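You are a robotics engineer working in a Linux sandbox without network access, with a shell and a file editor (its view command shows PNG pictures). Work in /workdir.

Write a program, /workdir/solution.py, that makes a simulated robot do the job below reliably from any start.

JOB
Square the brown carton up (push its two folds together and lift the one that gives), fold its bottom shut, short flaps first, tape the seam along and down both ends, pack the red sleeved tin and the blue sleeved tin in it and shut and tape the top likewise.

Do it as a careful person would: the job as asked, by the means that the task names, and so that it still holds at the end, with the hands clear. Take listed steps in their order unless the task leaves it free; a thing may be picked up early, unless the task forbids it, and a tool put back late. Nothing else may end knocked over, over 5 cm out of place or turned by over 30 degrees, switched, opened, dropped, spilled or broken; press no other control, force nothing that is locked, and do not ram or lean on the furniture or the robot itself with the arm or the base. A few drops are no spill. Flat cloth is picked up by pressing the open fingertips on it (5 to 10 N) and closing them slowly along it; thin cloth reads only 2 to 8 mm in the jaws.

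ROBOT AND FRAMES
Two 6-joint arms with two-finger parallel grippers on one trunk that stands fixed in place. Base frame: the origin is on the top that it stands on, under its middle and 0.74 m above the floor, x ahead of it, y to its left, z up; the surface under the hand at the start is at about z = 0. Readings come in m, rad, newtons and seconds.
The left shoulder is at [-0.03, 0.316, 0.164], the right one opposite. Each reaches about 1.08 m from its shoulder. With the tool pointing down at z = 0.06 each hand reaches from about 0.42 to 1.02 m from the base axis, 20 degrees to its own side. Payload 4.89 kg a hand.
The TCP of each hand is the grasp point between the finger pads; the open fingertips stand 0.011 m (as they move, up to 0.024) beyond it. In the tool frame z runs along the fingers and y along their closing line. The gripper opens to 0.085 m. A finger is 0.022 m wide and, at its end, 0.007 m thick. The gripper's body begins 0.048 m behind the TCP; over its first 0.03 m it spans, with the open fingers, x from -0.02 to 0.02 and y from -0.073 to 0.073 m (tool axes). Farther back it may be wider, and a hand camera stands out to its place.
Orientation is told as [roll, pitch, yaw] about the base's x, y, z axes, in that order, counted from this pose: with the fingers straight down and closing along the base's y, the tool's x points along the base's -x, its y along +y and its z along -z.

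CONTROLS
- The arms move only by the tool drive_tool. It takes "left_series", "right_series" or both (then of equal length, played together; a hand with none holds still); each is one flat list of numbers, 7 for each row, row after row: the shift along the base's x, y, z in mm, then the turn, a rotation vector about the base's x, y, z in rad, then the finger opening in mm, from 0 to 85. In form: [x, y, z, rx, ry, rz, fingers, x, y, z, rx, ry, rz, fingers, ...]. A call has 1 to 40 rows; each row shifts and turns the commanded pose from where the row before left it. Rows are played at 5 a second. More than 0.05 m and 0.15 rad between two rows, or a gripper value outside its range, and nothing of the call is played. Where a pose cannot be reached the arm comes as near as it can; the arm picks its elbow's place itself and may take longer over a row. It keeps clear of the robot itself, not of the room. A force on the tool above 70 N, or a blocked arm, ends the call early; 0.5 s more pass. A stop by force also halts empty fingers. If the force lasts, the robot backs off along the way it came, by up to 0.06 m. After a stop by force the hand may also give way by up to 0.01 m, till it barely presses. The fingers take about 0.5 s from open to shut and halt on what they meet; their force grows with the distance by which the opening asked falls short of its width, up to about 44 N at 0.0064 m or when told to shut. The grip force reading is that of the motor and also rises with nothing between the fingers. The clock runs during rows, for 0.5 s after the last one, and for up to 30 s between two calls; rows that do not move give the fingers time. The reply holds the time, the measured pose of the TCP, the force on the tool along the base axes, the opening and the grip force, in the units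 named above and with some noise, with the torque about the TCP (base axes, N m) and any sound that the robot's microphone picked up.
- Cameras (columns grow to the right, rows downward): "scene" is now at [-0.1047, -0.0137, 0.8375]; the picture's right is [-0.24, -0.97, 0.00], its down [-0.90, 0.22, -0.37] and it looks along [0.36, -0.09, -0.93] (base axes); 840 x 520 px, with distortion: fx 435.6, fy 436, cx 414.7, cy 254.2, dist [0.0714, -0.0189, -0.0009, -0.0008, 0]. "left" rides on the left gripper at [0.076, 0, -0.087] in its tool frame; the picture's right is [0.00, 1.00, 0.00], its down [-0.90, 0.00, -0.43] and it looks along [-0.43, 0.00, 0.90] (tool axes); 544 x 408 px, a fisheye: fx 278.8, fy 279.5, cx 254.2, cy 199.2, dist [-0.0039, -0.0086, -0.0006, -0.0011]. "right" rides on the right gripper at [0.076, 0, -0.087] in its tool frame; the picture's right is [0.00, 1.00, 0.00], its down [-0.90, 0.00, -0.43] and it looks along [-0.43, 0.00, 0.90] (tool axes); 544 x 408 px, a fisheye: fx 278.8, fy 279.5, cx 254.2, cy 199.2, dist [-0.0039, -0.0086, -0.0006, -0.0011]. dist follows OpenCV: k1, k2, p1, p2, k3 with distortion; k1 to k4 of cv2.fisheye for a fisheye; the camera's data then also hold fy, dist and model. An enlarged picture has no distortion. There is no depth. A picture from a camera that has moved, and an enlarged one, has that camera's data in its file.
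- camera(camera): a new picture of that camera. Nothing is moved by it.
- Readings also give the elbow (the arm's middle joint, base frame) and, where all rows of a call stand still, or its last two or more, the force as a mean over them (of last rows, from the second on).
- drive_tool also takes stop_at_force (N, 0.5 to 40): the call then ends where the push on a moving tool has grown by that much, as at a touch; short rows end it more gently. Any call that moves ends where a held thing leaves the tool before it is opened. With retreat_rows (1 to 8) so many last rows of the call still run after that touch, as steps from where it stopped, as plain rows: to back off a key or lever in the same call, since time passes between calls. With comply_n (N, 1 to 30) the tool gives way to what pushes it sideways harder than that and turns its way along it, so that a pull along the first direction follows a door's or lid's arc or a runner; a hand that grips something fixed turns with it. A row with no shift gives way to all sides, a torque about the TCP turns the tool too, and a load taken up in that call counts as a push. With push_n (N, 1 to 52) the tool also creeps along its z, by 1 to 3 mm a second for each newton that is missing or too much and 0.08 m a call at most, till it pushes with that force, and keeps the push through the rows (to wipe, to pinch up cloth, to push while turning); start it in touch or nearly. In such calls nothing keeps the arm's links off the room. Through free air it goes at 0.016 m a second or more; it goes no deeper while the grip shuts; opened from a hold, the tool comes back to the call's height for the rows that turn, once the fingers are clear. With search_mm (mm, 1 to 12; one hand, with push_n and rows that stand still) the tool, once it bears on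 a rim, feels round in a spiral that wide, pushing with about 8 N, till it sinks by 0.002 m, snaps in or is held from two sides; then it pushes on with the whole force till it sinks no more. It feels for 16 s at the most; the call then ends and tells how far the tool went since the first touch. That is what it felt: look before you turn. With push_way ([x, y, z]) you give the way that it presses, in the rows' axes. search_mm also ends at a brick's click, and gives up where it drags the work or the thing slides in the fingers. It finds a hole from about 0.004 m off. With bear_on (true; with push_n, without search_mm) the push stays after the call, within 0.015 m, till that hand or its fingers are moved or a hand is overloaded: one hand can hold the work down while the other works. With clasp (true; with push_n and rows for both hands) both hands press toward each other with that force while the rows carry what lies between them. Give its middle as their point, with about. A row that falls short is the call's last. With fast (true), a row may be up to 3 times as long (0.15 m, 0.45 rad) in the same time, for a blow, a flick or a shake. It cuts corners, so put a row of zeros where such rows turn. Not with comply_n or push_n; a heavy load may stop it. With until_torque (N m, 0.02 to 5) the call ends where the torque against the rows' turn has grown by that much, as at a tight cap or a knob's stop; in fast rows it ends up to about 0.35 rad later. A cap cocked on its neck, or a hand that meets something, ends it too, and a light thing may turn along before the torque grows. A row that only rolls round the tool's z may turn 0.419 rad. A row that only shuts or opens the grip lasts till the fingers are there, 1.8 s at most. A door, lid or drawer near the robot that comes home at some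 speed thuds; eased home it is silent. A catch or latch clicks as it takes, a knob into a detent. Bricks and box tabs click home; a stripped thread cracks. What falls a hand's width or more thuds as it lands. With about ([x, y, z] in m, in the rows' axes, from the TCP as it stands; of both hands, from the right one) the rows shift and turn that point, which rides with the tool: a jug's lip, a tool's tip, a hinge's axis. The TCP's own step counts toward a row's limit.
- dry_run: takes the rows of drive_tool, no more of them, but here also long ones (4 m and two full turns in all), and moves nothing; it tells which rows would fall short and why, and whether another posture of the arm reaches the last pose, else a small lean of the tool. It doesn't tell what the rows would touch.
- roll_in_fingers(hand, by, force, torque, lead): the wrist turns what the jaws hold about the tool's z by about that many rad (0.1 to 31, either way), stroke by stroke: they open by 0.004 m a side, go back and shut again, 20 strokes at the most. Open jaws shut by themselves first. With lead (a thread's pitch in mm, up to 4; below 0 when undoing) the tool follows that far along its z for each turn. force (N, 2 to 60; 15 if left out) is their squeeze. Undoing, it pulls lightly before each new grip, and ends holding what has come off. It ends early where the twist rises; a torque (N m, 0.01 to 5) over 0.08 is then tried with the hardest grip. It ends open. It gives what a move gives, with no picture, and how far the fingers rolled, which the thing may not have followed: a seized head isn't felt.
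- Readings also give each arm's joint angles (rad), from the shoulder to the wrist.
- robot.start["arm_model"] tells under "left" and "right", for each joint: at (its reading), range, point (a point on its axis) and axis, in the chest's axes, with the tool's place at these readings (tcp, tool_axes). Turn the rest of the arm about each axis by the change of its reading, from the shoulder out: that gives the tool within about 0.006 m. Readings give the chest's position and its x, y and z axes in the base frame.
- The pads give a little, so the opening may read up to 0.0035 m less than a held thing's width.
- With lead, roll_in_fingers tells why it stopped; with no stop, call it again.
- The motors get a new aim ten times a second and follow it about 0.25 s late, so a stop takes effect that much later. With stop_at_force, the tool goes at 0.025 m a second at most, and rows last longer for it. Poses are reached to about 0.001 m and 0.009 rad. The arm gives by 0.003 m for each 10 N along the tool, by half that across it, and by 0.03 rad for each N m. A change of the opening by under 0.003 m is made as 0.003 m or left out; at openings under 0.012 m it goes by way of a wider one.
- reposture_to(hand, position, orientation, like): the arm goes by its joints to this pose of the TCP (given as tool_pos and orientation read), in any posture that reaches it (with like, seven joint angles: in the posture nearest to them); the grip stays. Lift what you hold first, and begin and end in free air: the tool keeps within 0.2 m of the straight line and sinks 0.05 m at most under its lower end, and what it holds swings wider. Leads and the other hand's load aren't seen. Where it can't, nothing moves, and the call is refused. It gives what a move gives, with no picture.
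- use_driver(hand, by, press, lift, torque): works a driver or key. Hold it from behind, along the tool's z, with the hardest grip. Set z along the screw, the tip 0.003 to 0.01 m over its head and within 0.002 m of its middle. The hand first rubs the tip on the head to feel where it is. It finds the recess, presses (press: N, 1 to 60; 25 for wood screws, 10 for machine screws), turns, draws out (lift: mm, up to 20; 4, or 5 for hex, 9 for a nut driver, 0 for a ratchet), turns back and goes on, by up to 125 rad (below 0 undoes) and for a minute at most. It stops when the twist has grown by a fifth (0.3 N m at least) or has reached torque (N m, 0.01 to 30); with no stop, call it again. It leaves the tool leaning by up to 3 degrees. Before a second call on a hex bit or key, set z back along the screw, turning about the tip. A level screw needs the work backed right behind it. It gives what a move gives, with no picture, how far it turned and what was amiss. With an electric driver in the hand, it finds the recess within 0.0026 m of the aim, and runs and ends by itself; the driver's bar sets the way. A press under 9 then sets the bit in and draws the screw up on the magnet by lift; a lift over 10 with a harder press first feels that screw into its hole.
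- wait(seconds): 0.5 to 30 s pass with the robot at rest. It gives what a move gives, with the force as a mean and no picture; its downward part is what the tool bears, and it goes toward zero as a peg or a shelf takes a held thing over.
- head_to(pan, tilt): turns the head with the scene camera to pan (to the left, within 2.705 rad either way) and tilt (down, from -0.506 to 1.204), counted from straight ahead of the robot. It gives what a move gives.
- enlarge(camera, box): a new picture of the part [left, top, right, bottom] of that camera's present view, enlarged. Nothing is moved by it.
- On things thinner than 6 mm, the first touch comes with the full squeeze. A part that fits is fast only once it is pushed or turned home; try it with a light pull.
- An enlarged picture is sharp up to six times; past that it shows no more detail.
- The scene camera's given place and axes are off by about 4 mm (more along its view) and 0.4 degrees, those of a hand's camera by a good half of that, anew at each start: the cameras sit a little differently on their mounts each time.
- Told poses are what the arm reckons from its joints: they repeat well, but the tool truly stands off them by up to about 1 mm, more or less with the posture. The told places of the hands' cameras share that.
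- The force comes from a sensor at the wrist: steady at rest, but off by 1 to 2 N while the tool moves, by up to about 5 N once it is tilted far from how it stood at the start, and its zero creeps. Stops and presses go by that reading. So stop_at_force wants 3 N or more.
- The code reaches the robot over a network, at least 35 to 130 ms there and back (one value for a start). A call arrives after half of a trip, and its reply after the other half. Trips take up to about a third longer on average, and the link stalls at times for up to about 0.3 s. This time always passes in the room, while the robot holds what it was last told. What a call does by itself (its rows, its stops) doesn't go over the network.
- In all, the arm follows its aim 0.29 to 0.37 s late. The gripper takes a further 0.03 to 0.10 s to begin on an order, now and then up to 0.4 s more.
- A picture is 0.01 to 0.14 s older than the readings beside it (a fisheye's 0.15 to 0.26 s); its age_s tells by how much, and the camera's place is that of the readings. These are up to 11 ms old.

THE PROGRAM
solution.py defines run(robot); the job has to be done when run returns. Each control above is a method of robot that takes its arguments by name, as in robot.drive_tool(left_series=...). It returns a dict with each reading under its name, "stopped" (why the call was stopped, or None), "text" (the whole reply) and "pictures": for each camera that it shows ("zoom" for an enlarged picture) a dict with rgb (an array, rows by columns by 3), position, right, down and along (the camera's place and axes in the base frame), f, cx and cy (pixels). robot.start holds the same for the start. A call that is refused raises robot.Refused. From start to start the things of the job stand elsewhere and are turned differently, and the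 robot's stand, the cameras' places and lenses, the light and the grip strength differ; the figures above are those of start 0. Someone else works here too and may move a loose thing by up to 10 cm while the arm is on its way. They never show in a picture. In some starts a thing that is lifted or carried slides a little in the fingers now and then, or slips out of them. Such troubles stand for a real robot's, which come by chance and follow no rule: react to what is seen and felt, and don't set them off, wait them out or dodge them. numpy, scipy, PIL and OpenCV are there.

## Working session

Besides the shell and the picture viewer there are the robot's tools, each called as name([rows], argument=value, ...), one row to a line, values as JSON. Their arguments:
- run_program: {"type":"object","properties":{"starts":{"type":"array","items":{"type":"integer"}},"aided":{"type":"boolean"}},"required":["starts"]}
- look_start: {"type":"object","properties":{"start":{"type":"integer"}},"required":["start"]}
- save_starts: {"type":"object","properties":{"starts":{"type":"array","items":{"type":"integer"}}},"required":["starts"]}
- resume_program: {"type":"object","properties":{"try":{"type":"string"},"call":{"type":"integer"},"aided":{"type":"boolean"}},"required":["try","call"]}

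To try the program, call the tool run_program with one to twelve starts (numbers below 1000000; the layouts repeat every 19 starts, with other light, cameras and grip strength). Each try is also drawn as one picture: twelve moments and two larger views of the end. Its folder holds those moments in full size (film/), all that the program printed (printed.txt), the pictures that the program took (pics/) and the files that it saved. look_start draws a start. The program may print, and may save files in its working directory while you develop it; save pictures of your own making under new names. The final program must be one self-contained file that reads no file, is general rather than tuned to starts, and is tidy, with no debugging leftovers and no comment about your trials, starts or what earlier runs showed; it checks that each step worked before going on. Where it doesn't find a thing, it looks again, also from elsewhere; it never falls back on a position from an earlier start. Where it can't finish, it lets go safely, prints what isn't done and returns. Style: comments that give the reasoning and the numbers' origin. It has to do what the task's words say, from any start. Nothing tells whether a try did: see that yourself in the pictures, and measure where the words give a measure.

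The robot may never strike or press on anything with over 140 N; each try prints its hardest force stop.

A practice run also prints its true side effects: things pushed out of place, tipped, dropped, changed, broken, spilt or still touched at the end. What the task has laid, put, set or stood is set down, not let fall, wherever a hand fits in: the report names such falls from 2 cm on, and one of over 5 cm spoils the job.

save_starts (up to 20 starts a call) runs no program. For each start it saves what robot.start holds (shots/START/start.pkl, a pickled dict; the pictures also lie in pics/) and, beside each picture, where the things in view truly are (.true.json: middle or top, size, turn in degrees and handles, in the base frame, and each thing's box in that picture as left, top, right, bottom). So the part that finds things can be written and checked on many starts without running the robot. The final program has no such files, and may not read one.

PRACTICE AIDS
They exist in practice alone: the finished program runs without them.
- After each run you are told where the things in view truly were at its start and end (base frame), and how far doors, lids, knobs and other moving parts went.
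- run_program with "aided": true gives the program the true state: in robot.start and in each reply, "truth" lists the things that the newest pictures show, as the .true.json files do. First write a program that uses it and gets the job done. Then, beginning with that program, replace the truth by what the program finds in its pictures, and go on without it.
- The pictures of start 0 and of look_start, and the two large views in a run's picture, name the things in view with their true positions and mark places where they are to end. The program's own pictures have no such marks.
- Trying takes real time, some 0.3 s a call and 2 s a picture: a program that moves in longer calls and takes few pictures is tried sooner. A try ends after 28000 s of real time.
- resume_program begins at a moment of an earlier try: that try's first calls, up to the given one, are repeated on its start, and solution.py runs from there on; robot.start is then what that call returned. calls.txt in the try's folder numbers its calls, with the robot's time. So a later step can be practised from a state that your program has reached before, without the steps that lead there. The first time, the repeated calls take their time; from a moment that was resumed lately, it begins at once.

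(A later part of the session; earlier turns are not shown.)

run_program(starts=[118,138,119,120,139,158,134,140,141,147,151,152], aided=true)

```text
start 118: the program ran to its end; ended at 1246 s after 445 calls; force stops 0; side effects: none; picture: runs/075_start118/film.png
truly, at the start (base frame, m): brown carton middle [0.212, -0.233, 0.002], turned -58.0 degrees; red sleeved tin middle [0.155, -0.039, 0.021], turned 139.0 degrees; blue sleeved tin middle [0.411, -0.003, 0.021], turned -76.0 degrees; leaflet middle [0.572, -0.31, 0.133], turned -89.0 degrees; red tape gun middle [0.258, -0.601, 0.029], turned 30.0 degrees; round pie tin middle [0.615, 0.005, 0.023], turned -90.0 degrees; brown carton right top flap middle [0.376, -0.338, 0.004], turned to -0.0 degrees (shut 90.0, open 0.0); brown carton right wall middle [0.303, -0.383, 0.004], turned to 2.0 degrees (shut 90.0, open 0.0); brown carton back top flap middle [0.366, -0.314, 0.011], turned to 0.0 degrees (shut 90.0, open 0.0); brown carton back wall middle [0.29, -0.361, 0.011], turned to 178.0 degrees (shut 90.0, open 0.0); round pie tin middle [0.62, -0.7, 0.023], turned -90.0 degrees; round pie tin middle [0.62, 0.13, 0.023], turned -90.0 degrees; brown carton right bottom flap middle [0.231, -0.427, 0.004], turned to -0.0 degrees (shut 90.0, open 0.0); end handle middle [0.425, 0.107, 0.009], turned -90.0 degrees; brown carton back bottom flap middle [0.215, -0.408, 0.011], turned to 0.0 degrees (shut 90.0, open 0.0); end handle middle [0.425, 0.182, 0.009], turned -90.0 degrees
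truly, at the end (base frame, m): brown carton middle [0.287, -0.02, 0.052], turned 43.0 degrees
truly, parts that move: brown carton right top flap turns from 90 (shut) to 0 (open) degrees: -0 at the start, -0 to 114.8 on the way, 90 at the end; brown carton right wall turns from 90 (shut) to 0 (open) degrees: 2 at the start, 2 to 135 on the way, 89.2 at the end; brown carton back top flap turns from 90 (shut) to 0 (open) degrees: 0 at the start, -5.3 to 90.3 on the way, 90.1 at the end; brown carton back wall turns from 90 (shut) to 0 (open) degrees: 178 at the start, 45 to 178 on the way, 90.8 at the end; brown carton right bottom flap turns from 90 (shut) to 0 (open) degrees: -0 at the start, -0 to 117.6 on the way, 89.7 at the end; brown carton back bottom flap turns from 90 (shut) to 0 (open) degrees: 0 at the start, 0 to 90.3 on the way, 90 at the end; brown carton left top flap turns from 90 (shut) to 0 (open) degrees: 0 at the start, 0 to 114.8 on the way, 90 at the end; brown carton front top flap turns from 90 (shut) to 0 (open) degrees: 0 at the start, -5.6 to 90.3 on the way, 90.3 at the end
Letting go and looking again: the left arm fell short.
done
steps 11@313 12@348 13@430 real 1791

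start 138: the program ran to its end; ended at 813 s after 323 calls; force stops 0; side effects: none; picture: runs/075_start138/film.png
truly, at the start (base frame, m): brown carton middle [0.309, -0.267, 0.002], turned -92.0 degrees; red sleeved tin middle [0.299, -0.048, 0.021], turned 4.0 degrees; brown carton inside top [0.265, -0.265, 0.079], turned -92.0 degrees; blue sleeved tin middle [0.429, 0.0, 0.021], turned -70.0 degrees; leaflet middle [0.532, -0.359, 0.133], turned -91.0 degrees; round pie tin middle [0.615, 0.005, 0.023], turned -90.0 degrees; brown carton back top flap middle [0.392, -0.42, 0.011], turned to 0.0 degrees (shut 90.0, open 0.0); end handle middle [0.425, 0.107, 0.009], turned -90.0 degrees; brown carton left top flap middle [0.395, -0.245, 0.008], turned to 0.0 degrees (shut 90.0, open 0.0); thumb nut middle [0.324, 0.095, 0.018], turned -90.0 degrees; brown carton back wall middle [0.303, -0.417, 0.011], turned to 178.0 degrees (shut 90.0, open 0.0); brown carton front top flap middle [0.398, -0.271, 0.002], turned to 0.0 degrees (shut 90.0, open 0.0); red tape gun middle [0.229, -0.578, 0.029], turned -5.0 degrees; thumb nut middle [0.281, 0.095, 0.018], turned -90.0 degrees; brown carton left wall middle [0.31, -0.242, 0.008], turned to 2.0 degrees (shut 90.0, open 0.0); tack pin middle [0.324, 0.15, 0.025], turned -90.0 degrees
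truly, at the end (base frame, m): brown carton middle [0.248, -0.012, 0.103], turned -65.0 degrees; red sleeved tin middle [0.008, 0.135, 0.021], turned -45.0 degrees; brown carton inside top [0.24, -0.1, 0.105], turned -65.0 degrees; blue sleeved tin middle [0.125, 0.158, 0.021], turned 0.0 degrees; brown carton left wall middle [0.279, -0.08, 0.205], turned to 88.7 degrees (shut 90.0, open 0.0); brown carton left bottom flap middle [0.237, -0.099, 0.167], turned to 90.0 degrees (shut 90.0, open 0.0)
truly, parts that move: brown carton back top flap turns from 90 (shut) to 0 (open) degrees: 0 at the start, -0.8 to 1.8 on the way, 0.1 at the end; brown carton left top flap turns from 90 (shut) to 0 (open) degrees: 0 at the start, 0 to 0 on the way, 0 at the end; brown carton back wall turns from 90 (shut) to 0 (open) degrees: 178 at the start, 45 to 178 on the way, 91.3 at the end; brown carton front top flap turns from 90 (shut) to 0 (open) degrees: 0 at the start, 0 to 3.4 on the way, 1.1 at the end; brown carton left wall turns from 90 (shut) to 0 (open) degrees: 2 at the start, 2 to 135 on the way, 88.7 at the end; brown carton left bottom flap turns from 90 (shut) to 0 (open) degrees: 0 at the start, 0 to 117.5 on the way, 90 at the end; brown carton front bottom flap turns from 90 (shut) to 0 (open) degrees: 0 at the start, -1.5 to 90.3 on the way, 90.3 at the end; brown carton back bottom flap turns from 90 (shut) to 0 (open) degrees: 0 at the start, -1.5 to 90.3 on the way, 90.1 at the end
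Letting go and looking again: the left arm fell short.
Letting go and looking again: the right arm fell short.
Letting go and looking again: the right arm fell short.
Letting go and looking again: the right arm fell short.
Letting go and looking again: the right arm fell short.
Letting go and looking again: the right arm fell short.
Letting go and looking again: no room to clasp the box.
Letting go and looking again: no room to clasp the box.
Letting go and looking again: no room to clasp the box.
Letting go and looking again: no room to clasp the box.
Letting go and looking again: no room to clasp the box.
Letting go and looking again: no room to clasp the box.
GAVE UP in 7 turn the box over : it did not work in 6 tries [('accomplish', 2369)]
steps 5@111 6@140 7@222 real 1382

start 119: the program ran to its end; ended at 1823 s after 661 calls; force stops 0; side effects: none; picture: runs/075_start119/film.png
truly, at the start (base frame, m): brown carton middle [0.309, -0.267, 0.002], turned -92.0 degrees; red sleeved tin middle [0.299, -0.048, 0.021], turned 4.0 degrees; brown carton inside top [0.265, -0.265, 0.079], turned -92.0 degrees; blue sleeved tin middle [0.429, 0.0, 0.021], turned -70.0 degrees; leaflet middle [0.532, -0.359, 0.133], turned -91.0 degrees; brown carton back top flap middle [0.392, -0.42, 0.011], turned to 0.0 degrees (shut 90.0, open 0.0); brown carton back wall middle [0.303, -0.417, 0.011], turned to 178.0 degrees (shut 90.0, open 0.0); round pie tin middle [0.615, 0.005, 0.023], turned -90.0 degrees; end handle middle [0.425, 0.107, 0.009], turned -90.0 degrees; thumb nut middle [0.324, 0.095, 0.018], turned -90.0 degrees; brown carton front top flap middle [0.398, -0.271, 0.002], turned to 0.0 degrees (shut 90.0, open 0.0); red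 tape gun middle [0.229, -0.578, 0.029], turned -5.0 degrees; brown carton left top flap middle [0.395, -0.245, 0.008], turned to 0.0 degrees (shut 90.0, open 0.0); brown carton back bottom flap middle [0.214, -0.413, 0.011], turned to 0.0 degrees (shut 90.0, open 0.0); tack pin middle [0.324, 0.15, 0.025], turned -90.0 degrees; round pie tin middle [0.62, 0.13, 0.023], turned -90.0 degrees
truly, at the end (base frame, m): brown carton middle [0.285, -0.024, 0.052], turned 45.0 degrees
truly, parts that move: brown carton back top flap turns from 90 (shut) to 0 (open) degrees: 0 at the start, -5.4 to 90.3 on the way, 90.2 at the end; brown carton back wall turns from 90 (shut) to 0 (open) degrees: 178 at the start, 45 to 178 on the way, 91.2 at the end; brown carton front top flap turns from 90 (shut) to 0 (open) degrees: 0 at the start, -5.7 to 90.3 on the way, 90.3 at the end; brown carton left top flap turns from 90 (shut) to 0 (open) degrees: 0 at the start, 0 to 115.5 on the way, 90 at the end; brown carton back bottom flap turns from 90 (shut) to 0 (open) degrees: 0 at the start, 0 to 90.3 on the way, 90 at the end; brown carton left wall turns from 90 (shut) to 0 (open) degrees: 2 at the start, 2 to 135 on the way, 88.8 at the end; brown carton left bottom flap turns from 90 (shut) to 0 (open) degrees: 0 at the start, 0 to 117 on the way, 89.7 at the end; brown carton front bottom flap turns from 90 (shut) to 0 (open) degrees: 0 at the start, -0.1 to 90.3 on the way, 90 at the end
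Letting go and looking again: the gun has slid in the fingers.
Letting go and looking again: the gun does not show in the fingers.
Letting go and looking again: the gun does not show in the fingers.
Letting go and looking again: the gun does not show in the fingers.
Letting go and looking again: the gun has slid in the fingers.
Letting go and looking again: the blue tin is not where it was.
done
steps 11@529 12@563 13@648 real 2363

start 120: the program ran to its end; ended at 1390 s after 490 calls; force stops 0; side effects: none; picture: runs/075_start120/film.png
truly, at the start (base frame, m): brown carton middle [0.086, -0.244, 0.002], turned -7.0 degrees; red sleeved tin middle [0.2, -0.065, 0.021], turned 18.0 degrees; brown carton inside top [0.081, -0.289, 0.079], turned -7.0 degrees; blue sleeved tin middle [0.432, -0.045, 0.021], turned 35.0 degrees; end handle middle [0.375, 0.057, 0.009], turned -90.0 degrees; thumb nut middle [0.274, 0.045, 0.018], turned -90.0 degrees; tack pin middle [0.274, 0.1, 0.025], turned -90.0 degrees; thumb nut middle [0.231, 0.045, 0.018], turned -90.0 degrees; round pie tin middle [0.565, -0.045, 0.023], turned -90.0 degrees; brown carton back top flap middle [0.245, -0.173, 0.011], turned to 0.0 degrees (shut 90.0, open 0.0); tack pin middle [0.231, 0.1, 0.025], turned -90.0 degrees; end handle middle [0.375, 0.132, 0.009], turned -90.0 degrees; tack pin middle [0.274, 0.145, 0.025], turned -90.0 degrees; thumb nut middle [0.188, 0.045, 0.018], turned -90.0 degrees; red tape gun middle [0.193, -0.611, 0.029], turned 26.0 degrees; tack pin middle [0.188, 0.1, 0.025], turned -90.0 degrees
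truly, at the end (base frame, m): brown carton middle [0.26, -0.066, 0.052], turned 52.0 degrees; brown carton inside top [0.32, -0.113, 0.008], turned 52.0 degrees
truly, parts that move: brown carton back top flap turns from 90 (shut) to 0 (open) degrees: 0 at the start, -5.3 to 90.3 on the way, 90.3 at the end; brown carton right top flap turns from 90 (shut) to 0 (open) degrees: -0 at the start, -0 to 115.6 on the way, 90 at the end; brown carton left top flap turns from 90 (shut) to 0 (open) degrees: 0 at the start, 0 to 114.7 on the way, 90 at the end; brown carton front top flap turns from 90 (shut) to 0 (open) degrees: 0 at the start, -5.7 to 90.3 on the way, 90.3 at the end; brown carton back wall turns from 90 (shut) to 0 (open) degrees: 178 at the start, 45 to 178 on the way, 89.9 at the end; brown carton left wall turns from 90 (shut) to 0 (open) degrees: 2 at the start, 2 to 135 on the way, 90.1 at the end; brown carton back bottom flap turns from 90 (shut) to 0 (open) degrees: 0 at the start, 0 to 90.3 on the way, 90 at the end; brown carton right bottom flap turns from 90 (shut) to 0 (open) degrees: -0 at the start, -1.1 to 116.5 on the way, 89.7 at the end
done
steps 11@373 12@405 13@475 real 1971

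start 139: the program ran to its end; ended at 708 s after 255 calls; force stops 0; side effects: none; picture: runs/075_start139/film.png
truly, at the start (base frame, m): brown carton middle [0.086, -0.244, 0.002], turned -7.0 degrees; red sleeved tin middle [0.2, -0.065, 0.021], turned 18.0 degrees; brown carton inside top [0.081, -0.289, 0.079], turned -7.0 degrees; blue sleeved tin middle [0.432, -0.045, 0.021], turned 35.0 degrees; round pie tin middle [0.565, -0.045, 0.023], turned -90.0 degrees; leaflet middle [0.54, -0.412, 0.133], turned -88.0 degrees; round pie tin middle [0.57, 0.08, 0.023], turned -90.0 degrees; round pie tin middle [0.57, -0.75, 0.023], turned -90.0 degrees; end handle middle [0.375, 0.057, 0.009], turned -90.0 degrees; end handle middle [0.375, 0.132, 0.009], turned -90.0 degrees; thumb nut middle [0.274, 0.045, 0.018], turned -90.0 degrees; tack pin middle [0.274, 0.1, 0.025], turned -90.0 degrees; red tape gun middle [0.193, -0.611, 0.029], turned 26.0 degrees; tack pin middle [0.274, 0.145, 0.025], turned -90.0 degrees; thumb nut middle [0.231, 0.045, 0.018], turned -90.0 degrees; tack pin middle [0.231, 0.1, 0.025], turned -90.0 degrees
truly, at the end (base frame, m): brown carton middle [0.26, -0.07, 0.127], turned -128.0 degrees; red sleeved tin middle [-0.04, 0.219, 0.021], turned -45.0 degrees; brown carton inside top [0.321, -0.118, 0.171], turned -128.0 degrees; blue sleeved tin middle [0.066, 0.146, 0.021], turned 44.0 degrees; brown carton back bottom flap middle [0.355, -0.149, 0.2], turned to 52.7 degrees (shut 90.0, open 0.0); brown carton right bottom flap middle [0.281, -0.17, 0.174], turned to 88.2 degrees (shut 90.0, open 0.0); brown carton right wall middle [0.257, -0.199, 0.127], turned to 88.5 degrees (shut 90.0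, open 0.0); brown carton front bottom flap middle [0.284, -0.089, 0.201], turned to 52.0 degrees (shut 90.0, open 0.0); brown carton back wall middle [0.379, -0.168, 0.127], turned to 91.5 degrees (shut 90.0, open 0.0)
truly, parts that move: brown carton right top flap turns from 90 (shut) to 0 (open) degrees: -0 at the start, -0 to 0.1 on the way, 0 at the end; brown carton back top flap turns from 90 (shut) to 0 (open) degrees: 0 at the start, -2.1 to 2 on the way, 1.6 at the end; brown carton left top flap turns from 90 (shut) to 0 (open) degrees: 0 at the start, 0 to 0 on the way, 0 at the end; brown carton front top flap turns from 90 (shut) to 0 (open) degrees: 0 at the start, -0.1 to 0.8 on the way, 0.3 at the end; brown carton back wall turns from 90 (shut) to 0 (open) degrees: 178 at the start, 45 to 178 on the way, 91.5 at the end; brown carton right wall turns from 90 (shut) to 0 (open) degrees: 2 at the start, 2 to 135 on the way, 88.5 at the end; brown carton left wall turns from 90 (shut) to 0 (open) degrees: 2 at the start, 2 to 135 on the way, 88.5 at the end; brown carton back bottom flap turns from 90 (shut) to 0 (open) degrees: 0 at the start, 0 to 90.3 on the way, 52.7 at the end
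Letting go and looking again: the left arm has no room to work on the gun.
Letting go and looking again: the left arm has no room to work on the gun.
Letting go and looking again: the left arm has no room to work on the gun.
Letting go and looking again: the left arm has no room to work on the gun.
Letting go and looking again: the left arm has no room to work on the gun.
Letting go and looking again: the left arm has no room to work on the gun.
GAVE UP in 6 tape the bottom : it did not work in 6 tries [('accomplish', 2369)]
steps 4@87 5@121 6@151 real 1311

start 158: the program ran to its end; ended at 1498 s after 523 calls; force stops 0; side effects: none; picture: runs/075_start158/film.png
truly, at the start (base frame, m): red sleeved tin middle [0.2, -0.065, 0.021], turned 18.0 degrees; brown carton inside top [0.081, -0.289, 0.079], turned -7.0 degrees; blue sleeved tin middle [0.432, -0.045, 0.021], turned 35.0 degrees; round pie tin middle [0.565, -0.045, 0.023], turned -90.0 degrees; end handle middle [0.375, 0.057, 0.009], turned -90.0 degrees; round pie tin middle [0.57, 0.08, 0.023], turned -90.0 degrees; end handle middle [0.375, 0.132, 0.009], turned -90.0 degrees; thumb nut middle [0.274, 0.045, 0.018], turned -90.0 degrees; tack pin middle [0.274, 0.1, 0.025], turned -90.0 degrees; thumb nut middle [0.231, 0.045, 0.018], turned -90.0 degrees; tack pin middle [0.274, 0.145, 0.025], turned -90.0 degrees; brown carton right top flap middle [0.27, -0.18, 0.004], turned to -0.0 degrees (shut 90.0, open 0.0); red tape gun middle [0.193, -0.611, 0.029], turned 26.0 degrees; tack pin middle [0.231, 0.1, 0.025], turned -90.0 degrees; brown carton back top flap middle [0.245, -0.173, 0.011], turned to 0.0 degrees (shut 90.0, open 0.0); tack pin middle [0.231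, 0.145, 0.025], turned -90.0 degrees
truly, at the end (base frame, m): brown carton middle [0.27, -0.072, 0.052], turned 51.0 degrees
truly, parts that move: brown carton right top flap turns from 90 (shut) to 0 (open) degrees: -0 at the start, -0 to 115.3 on the way, 90 at the end; brown carton back top flap turns from 90 (shut) to 0 (open) degrees: 0 at the start, -3 to 90.3 on the way, 90.3 at the end; brown carton left top flap turns from 90 (shut) to 0 (open) degrees: 0 at the start, 0 to 115.6 on the way, 90 at the end; brown carton front top flap turns from 90 (shut) to 0 (open) degrees: 0 at the start, -0.3 to 90.3 on the way, 90.3 at the end; brown carton back wall turns from 90 (shut) to 0 (open) degrees: 178 at the start, 45 to 178 on the way, 89.4 at the end; brown carton left wall turns from 90 (shut) to 0 (open) degrees: 2 at the start, 2 to 135 on the way, 90.6 at the end; brown carton back bottom flap turns from 90 (shut) to 0 (open) degrees: 0 at the start, -5.7 to 90.3 on the way, 90 at the end; brown carton right bottom flap turns from 90 (shut) to 0 (open) degrees: -0 at the start, -2.1 to 118.4 on the way, 89.7 at the end
Letting go and looking again: the carton is not where it was.
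Letting go and looking again: no tape is coming off the roll.
done
steps 11@402 12@433 13@508 real 2118

start 134: the program ran to its end; ended at 1182 s after 412 calls; force stops 0; side effects: none; picture: runs/075_start134/film.png
truly, at the start (base frame, m): brown carton middle [0.305, 0.1, 0.002], turned -83.0 degrees; red sleeved tin middle [0.218, 0.287, 0.021], turned -137.0 degrees; brown carton inside top [0.261, 0.094, 0.079], turned -83.0 degrees; blue sleeved tin middle [0.439, 0.297, 0.021], turned -126.0 degrees; leaflet middle [0.578, -0.007, 0.133], turned -95.0 degrees; leaflet middle [0.597, 0.75, 0.133], turned -90.0 degrees; brown carton front top flap middle [0.393, 0.111, 0.002], turned to 0.0 degrees (shut 90.0, open 0.0); brown carton left top flap middle [0.386, 0.135, 0.008], turned to 0.0 degrees (shut 90.0, open 0.0); brown carton back top flap middle [0.411, -0.038, 0.011], turned to 0.0 degrees (shut 90.0, open 0.0); flat strap middle [0.418, 0.75, 0.015], turned -90.0 degrees; flat strap middle [0.466, 0.75, 0.015], turned -90.0 degrees; round pie tin middle [0.615, 0.305, 0.023], turned -90.0 degrees; tack pin middle [0.324, 0.495, 0.025], turned -90.0 degrees; brown carton left wall middle [0.302, 0.125, 0.008], turned to 2.0 degrees (shut 90.0, open 0.0); brown carton back wall middle [0.323, -0.049, 0.011], turned to 178.0 degrees (shut 90.0, open 0.0); end handle middle [0.425, 0.482, 0.009], turned -90.0 degrees
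truly, at the end (base frame, m): brown carton middle [0.235, 0.053, 0.052], turned 42.0 degrees
truly, parts that move: brown carton front top flap turns from 90 (shut) to 0 (open) degrees: 0 at the start, -5.5 to 90.3 on the way, 90.3 at the end; brown carton left top flap turns from 90 (shut) to 0 (open) degrees: 0 at the start, 0 to 114.6 on the way, 90 at the end; brown carton back top flap turns from 90 (shut) to 0 (open) degrees: 0 at the start, -4.6 to 90.3 on the way, 90.3 at the end; brown carton left wall turns from 90 (shut) to 0 (open) degrees: 2 at the start, 2 to 135 on the way, 89.9 at the end; brown carton back wall turns from 90 (shut) to 0 (open) degrees: 178 at the start, 45 to 178 on the way, 90.1 at the end; brown carton left bottom flap turns from 90 (shut) to 0 (open) degrees: 0 at the start, 0 to 115.8 on the way, 89.7 at the end; brown carton front bottom flap turns from 90 (shut) to 0 (open) degrees: 0 at the start, -8.6 to 90.3 on the way, 90 at the end; brown carton back bottom flap turns from 90 (shut) to 0 (open) degrees: 0 at the start, -5.9 to 90.3 on the way, 90 at the end
done
steps 11@294 12@326 13@399 real 1630

start 140: the program ran to its end; ended at 1215 s after 434 calls; force stops 0; side effects: none; picture: runs/075_start140/film.png
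truly, at the start (base frame, m): red sleeved tin middle [0.107, -0.09, 0.021], turned -79.0 degrees; brown carton inside top [0.298, -0.195, 0.079], turned -128.0 degrees; blue sleeved tin middle [0.416, -0.023, 0.021], turned -165.0 degrees; red tape gun middle [0.236, -0.634, 0.029], turned 24.0 degrees; leaflet middle [0.586, -0.37, 0.133], turned -91.0 degrees; round pie tin middle [0.62, -0.7, 0.023], turned -90.0 degrees; brown carton back top flap middle [0.312, -0.395, 0.011], turned to 0.0 degrees (shut 90.0, open 0.0); thumb nut middle [0.324, 0.095, 0.018], turned -90.0 degrees; thumb nut middle [0.281, 0.095, 0.018], turned -90.0 degrees; tack pin middle [0.324, 0.15, 0.025], turned -90.0 degrees; end handle middle [0.425, 0.107, 0.009], turned -90.0 degrees; tack pin middle [0.281, 0.15, 0.025], turned -90.0 degrees; thumb nut middle [0.238, 0.095, 0.018], turned -90.0 degrees; brown carton left bottom flap middle [0.281, -0.15, 0.008], turned to 0.0 degrees (shut 90.0, open 0.0); tack pin middle [0.324, 0.195, 0.025], turned -90.0 degrees; tack pin middle [0.238, 0.15, 0.025], turned -90.0 degrees
truly, at the end (base frame, m): brown carton middle [0.29, -0.022, 0.052], turned 42.0 degrees
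truly, parts that move: brown carton back top flap turns from 90 (shut) to 0 (open) degrees: 0 at the start, 0 to 90.3 on the way, 90.2 at the end; brown carton left bottom flap turns from 90 (shut) to 0 (open) degrees: 0 at the start, 0 to 117.3 on the way, 89.7 at the end; brown carton left wall turns from 90 (shut) to 0 (open) degrees: 2 at the start, 2 to 134.6 on the way, 88.9 at the end; brown carton front bottom flap turns from 90 (shut) to 0 (open) degrees: 0 at the start, -2.7 to 90.3 on the way, 90 at the end; brown carton left top flap turns from 90 (shut) to 0 (open) degrees: 0 at the start, 0 to 116.4 on the way, 90 at the end; brown carton back bottom flap turns from 90 (shut) to 0 (open) degrees: 0 at the start, -0.7 to 90.3 on the way, 90 at the end; brown carton right bottom flap turns from 90 (shut) to 0 (open) degrees: -0 at the start, -0 to 118.7 on the way, 89.7 at the end; brown carton back wall turns from 90 (shut) to 0 (open) degrees: 178 at the start, 45.4 to 178 on the way, 91.1 at the end
Letting go and looking again: the red tin is not where it was.
done
steps 11@318 12@351 13@419 real 1787

start 141: the program ran to its end; ended at 1192 s after 427 calls; force stops 0; side effects: none; picture: runs/075_start141/film.png
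truly, at the start (base frame, m): brown carton middle [0.235, -0.269, 0.002], turned -87.0 degrees; red sleeved tin middle [0.125, -0.041, 0.021], turned -175.0 degrees; brown carton inside top [0.19, -0.271, 0.079], turned -87.0 degrees; blue sleeved tin middle [0.311, -0.031, 0.021], turned 39.0 degrees; round pie tin middle [0.615, 0.005, 0.023], turned -90.0 degrees; red tape gun middle [0.234, -0.621, 0.029], turned 30.0 degrees; end handle middle [0.425, 0.107, 0.009], turned -90.0 degrees; thumb nut middle [0.324, 0.095, 0.018], turned -90.0 degrees; tack pin middle [0.324, 0.15, 0.025], turned -90.0 degrees; round pie tin middle [0.62, 0.13, 0.023], turned -90.0 degrees; thumb nut middle [0.281, 0.095, 0.018], turned -90.0 degrees; end handle middle [0.425, 0.182, 0.009], turned -90.0 degrees; tack pin middle [0.281, 0.15, 0.025], turned -90.0 degrees; tack pin middle [0.324, 0.195, 0.025], turned -90.0 degrees; brown carton left top flap middle [0.319, -0.239, 0.008], turned to 0.0 degrees (shut 90.0, open 0.0); thumb nut middle [0.238, 0.095, 0.018], turned -90.0 degrees
truly, at the end (base frame, m): brown carton middle [0.285, -0.02, 0.052], turned 42.0 degrees; brown carton inside top [0.337, -0.076, 0.008], turned 42.0 degrees
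truly, parts that move: brown carton left top flap turns from 90 (shut) to 0 (open) degrees: 0 at the start, 0 to 115 on the way, 90 at the end; brown carton left wall turns from 90 (shut) to 0 (open) degrees: 2 at the start, 2 to 135 on the way, 89.4 at the end; brown carton left bottom flap turns from 90 (shut) to 0 (open) degrees: 0 at the start, 0 to 115.5 on the way, 89.7 at the end; brown carton front bottom flap turns from 90 (shut) to 0 (open) degrees: 0 at the start, -0.1 to 90.3 on the way, 90 at the end; brown carton front top flap turns from 90 (shut) to 0 (open) degrees: 0 at the start, -5.8 to 90.3 on the way, 90.3 at the end; brown carton back wall turns from 90 (shut) to 0 (open) degrees: 178 at the start, 45 to 178 on the way, 90.6 at the end; brown carton right wall turns from 90 (shut) to 0 (open) degrees: 2 at the start, 2 to 135 on the way, 89.4 at the end; brown carton back bottom flap turns from 90 (shut) to 0 (open) degrees: 0 at the start, 0 to 90.3 on the way, 90 at the end
Letting go and looking again: the left arm fell short.
done
steps 11@305 12@341 13@414 real 1692

start 147: the program ran to its end; ended at 645 s after 251 calls; force stops 0; side effects: none; picture: runs/075_start147/film.png
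truly, at the start (base frame, m): brown carton middle [0.166, -0.21, 0.002], turned -86.0 degrees; red sleeved tin middle [0.147, 0.007, 0.021], turned -118.0 degrees; brown carton inside top [0.122, -0.213, 0.079], turned -86.0 degrees; blue sleeved tin middle [0.435, 0.021, 0.021], turned 115.0 degrees; round pie tin middle [0.565, 0.055, 0.023], turned -90.0 degrees; red tape gun middle [0.216, -0.574, 0.029], turned -10.0 degrees; leaflet middle [0.519, -0.265, 0.133], turned -87.0 degrees; end handle middle [0.375, 0.157, 0.009], turned -90.0 degrees; round pie tin middle [0.57, 0.18, 0.023], turned -90.0 degrees; thumb nut middle [0.274, 0.145, 0.018], turned -90.0 degrees; round pie tin middle [0.57, -0.65, 0.023], turned -90.0 degrees; end handle middle [0.375, 0.232, 0.009], turned -90.0 degrees; brown carton right top flap middle [0.264, -0.377, 0.004], turned to -0.0 degrees (shut 90.0, open 0.0); tack pin middle [0.274, 0.2, 0.025], turned -90.0 degrees; brown carton back top flap middle [0.266, -0.352, 0.011], turned to 0.0 degrees (shut 90.0, open 0.0); thumb nut middle [0.231, 0.145, 0.018], turned -90.0 degrees
truly, at the end (base frame, m): brown carton middle [0.251, 0.034, 0.127], turned -138.0 degrees; red sleeved tin middle [0.478, 0.134, 0.021], turned -180.0 degrees; brown carton inside top [0.303, -0.022, 0.171], turned -138.0 degrees; blue sleeved tin middle [0.056, 0.133, 0.021], turned 45.0 degrees; brown carton back bottom flap middle [0.332, -0.059, 0.2], turned to 52.7 degrees (shut 90.0, open 0.0)
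truly, parts that move: brown carton right top flap turns from 90 (shut) to 0 (open) degrees: -0 at the start, -0 to -0 on the way, 0 at the end; brown carton back top flap turns from 90 (shut) to 0 (open) degrees: 0 at the start, 0 to 1.8 on the way, 1.2 at the end; brown carton left top flap turns from 90 (shut) to 0 (open) degrees: 0 at the start, 0 to 0 on the way, 0 at the end; brown carton front top flap turns from 90 (shut) to 0 (open) degrees: 0 at the start, 0 to 0.7 on the way, 0.5 at the end; brown carton left wall turns from 90 (shut) to 0 (open) degrees: 2 at the start, 2 to 135 on the way, 88.7 at the end; brown carton left bottom flap turns from 90 (shut) to 0 (open) degrees: 0 at the start, 0 to 118.2 on the way, 88 at the end; brown carton front bottom flap turns from 90 (shut) to 0 (open) degrees: 0 at the start, -2.9 to 90.3 on the way, 51.5 at the end; brown carton back wall turns from 90 (shut) to 0 (open) degrees: 178 at the start, 45 to 178 on the way, 91.3 at the end
Letting go and looking again: a move was stopped (stopped in row 12 (left hand): the held thing left the tool; the commanded pose is now the measured one).
Letting go and looking again: no room to get at the gun.
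Letting go and looking again: no room to get at the gun.
Letting go and looking again: no room to get at the gun.
Letting go and looking again: no room to get at the gun.
Letting go and looking again: no room to get at the gun.
Letting go and looking again: the left arm has no room to work on the gun.
Letting go and looking again: the left arm has no room to work on the gun.
Letting go and looking again: the left arm has no room to work on the gun.
Letting go and looking again: the left arm has no room to work on the gun.
Letting go and looking again: the left arm has no room to work on the gun.
GAVE UP in 6 tape the bottom : it did not work in 6 tries [('accomplish', 2369)]
steps 4@84 5@107 6@137 real 1120

start 151: the program ran to its end; ended at 1460 s after 502 calls; force stops 0; side effects: none; picture: runs/075_start151/film.png
truly, at the start (base frame, m): brown carton middle [0.204, -0.159, 0.002], turned -62.0 degrees; red sleeved tin middle [0.142, 0.051, 0.021], turned -167.0 degrees; brown carton inside top [0.164, -0.18, 0.079], turned -62.0 degrees; blue sleeved tin middle [0.454, -0.025, 0.021], turned -129.0 degrees; leaflet middle [0.525, -0.321, 0.133], turned -92.0 degrees; round pie tin middle [0.615, 0.105, 0.023], turned -90.0 degrees; round pie tin middle [0.62, -0.6, 0.023], turned -90.0 degrees; end handle middle [0.425, 0.207, 0.009], turned -90.0 degrees; thumb nut middle [0.324, 0.195, 0.018], turned -90.0 degrees; brown carton left top flap middle [0.267, -0.097, 0.008], turned to 0.0 degrees (shut 90.0, open 0.0); brown carton front top flap middle [0.282, -0.117, 0.002], turned to 0.0 degrees (shut 90.0, open 0.0); thumb nut middle [0.281, 0.195, 0.018], turned -90.0 degrees; round pie tin middle [0.62, 0.23, 0.023], turned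 -90.0 degrees; tack pin middle [0.324, 0.25, 0.025], turned -90.0 degrees; end handle middle [0.425, 0.282, 0.009], turned -90.0 degrees; brown carton right top flap middle [0.361, -0.274, 0.004], turned to -0.0 degrees (shut 90.0, open 0.0)
truly, at the end (base frame, m): brown carton middle [0.239, 0.052, 0.052], turned 42.0 degrees
truly, parts that move: brown carton left top flap turns from 90 (shut) to 0 (open) degrees: 0 at the start, 0 to 115.2 on the way, 90 at the end; brown carton front top flap turns from 90 (shut) to 0 (open) degrees: 0 at the start, -5.6 to 90.3 on the way, 90.1 at the end; brown carton right top flap turns from 90 (shut) to 0 (open) degrees: -0 at the start, -0 to 114.9 on the way, 90 at the end; brown carton back top flap turns from 90 (shut) to 0 (open) degrees: -0 at the start, -5.3 to 90.3 on the way, 90.3 at the end; brown carton left wall turns from 90 (shut) to 0 (open) degrees: 2 at the start, 2 to 135 on the way, 89.1 at the end; brown carton left bottom flap turns from 90 (shut) to 0 (open) degrees: 0 at the start, 0 to 117.3 on the way, 89.7 at the end; brown carton front bottom flap turns from 90 (shut) to 0 (open) degrees: 0 at the start, 0 to 90.3 on the way, 90 at the end; brown carton back wall turns from 90 (shut) to 0 (open) degrees: 178 at the start, 45 to 178 on the way, 90.9 at the end
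Letting go and looking again: a move was stopped (stopped in row 6 (left hand): the held thing left the tool; the commanded pose is now the measured one).
Letting go and looking again: the gun does not show in the fingers.
Letting go and looking again: the left arm fell short.
Letting go and looking again: the carton is not where it was.
Letting go and looking again: the carton is not where it was.
Letting go and looking again: the left arm fell short.
done
steps 11@387 12@420 13@487 real 1979

start 152: the program ran to its end; ended at 1313 s after 465 calls; force stops 0; side effects: none; picture: runs/075_start152/film.png
truly, at the start (base frame, m): brown carton middle [0.188, -0.232, 0.002], turned -116.0 degrees; red sleeved tin middle [0.139, 0.017, 0.021], turned -73.0 degrees; brown carton inside top [0.148, -0.212, 0.079], turned -116.0 degrees; blue sleeved tin middle [0.326, 0.025, 0.021], turned -56.0 degrees; leaflet middle [0.551, -0.326, 0.133], turned -90.0 degrees; round pie tin middle [0.565, 0.055, 0.023], turned -90.0 degrees; end handle middle [0.375, 0.157, 0.009], turned -90.0 degrees; round pie tin middle [0.57, 0.18, 0.023], turned -90.0 degrees; red tape gun middle [0.21, -0.597, 0.029], turned -13.0 degrees; thumb nut middle [0.274, 0.145, 0.018], turned -90.0 degrees; brown carton back top flap middle [0.202, -0.405, 0.011], turned to 0.0 degrees (shut 90.0, open 0.0); round pie tin middle [0.57, -0.65, 0.023], turned -90.0 degrees; brown carton front top flap middle [0.268, -0.271, 0.002], turned to 0.0 degrees (shut 90.0, open 0.0); brown carton left top flap middle [0.276, -0.247, 0.008], turned to 0.0 degrees (shut 90.0, open 0.0); end handle middle [0.375, 0.232, 0.009], turned -90.0 degrees; tack pin middle [0.274, 0.2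, 0.025], turned -90.0 degrees
truly, at the end (base frame, m): brown carton middle [0.253, 0.036, 0.052], turned 43.0 degrees
truly, parts that move: brown carton back top flap turns from 90 (shut) to 0 (open) degrees: 0 at the start, 0 to 90.3 on the way, 90.3 at the end; brown carton front top flap turns from 90 (shut) to 0 (open) degrees: 0 at the start, -0.9 to 90.3 on the way, 90.3 at the end; brown carton left top flap turns from 90 (shut) to 0 (open) degrees: 0 at the start, 0 to 114.8 on the way, 90 at the end; brown carton left bottom flap turns from 90 (shut) to 0 (open) degrees: 0 at the start, 0 to 117.5 on the way, 89.7 at the end; brown carton front bottom flap turns from 90 (shut) to 0 (open) degrees: 0 at the start, -1.5 to 90.3 on the way, 90 at the end; brown carton left wall turns from 90 (shut) to 0 (open) degrees: 2 at the start, 2 to 134.1 on the way, 89.1 at the end; brown carton back wall turns from 90 (shut) to 0 (open) degrees: 178 at the start, 45.9 to 178 on the way, 90.9 at the end; brown carton back bottom flap turns from 90 (shut) to 0 (open) degrees: 0 at the start, -1.5 to 90.3 on the way, 90 at the end
Letting go and looking again: the left arm fell short.
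Letting go and looking again: a move was stopped (stopped in row 8 (left hand): the force on the tool changed by as much as was asked; the commanded pose now lies on the row's line, as far along as the tool got).
Letting go and looking again: the left arm fell short.
done
steps 11@349 12@380 13@450 real 1917
```

```bash
cd /workdir && ls && wc -l src/* && ls runs | tail -30
```

```text
__pycache__
dev
pics
runs
shots
solution.py
src
start0
v
   219 src/a_geo.py
   396 src/b_arm.py
   134 src/c_things.py
   543 src/d_see.py
  1106 src/e_job.py
  2398 total
073_start110
073_start111
073_start112
073_start113
073_start95
073_start98
074_start115
074_start116
074_start118
074_start119
074_start120
074_start121
074_start122
074_start123
074_start132
074_start133
074_start138
074_start146
075_start118
075_start119
075_start120
075_start134
075_start138
075_start139
075_start140
075_start141
075_start147
075_start151
075_start152
075_start158
```

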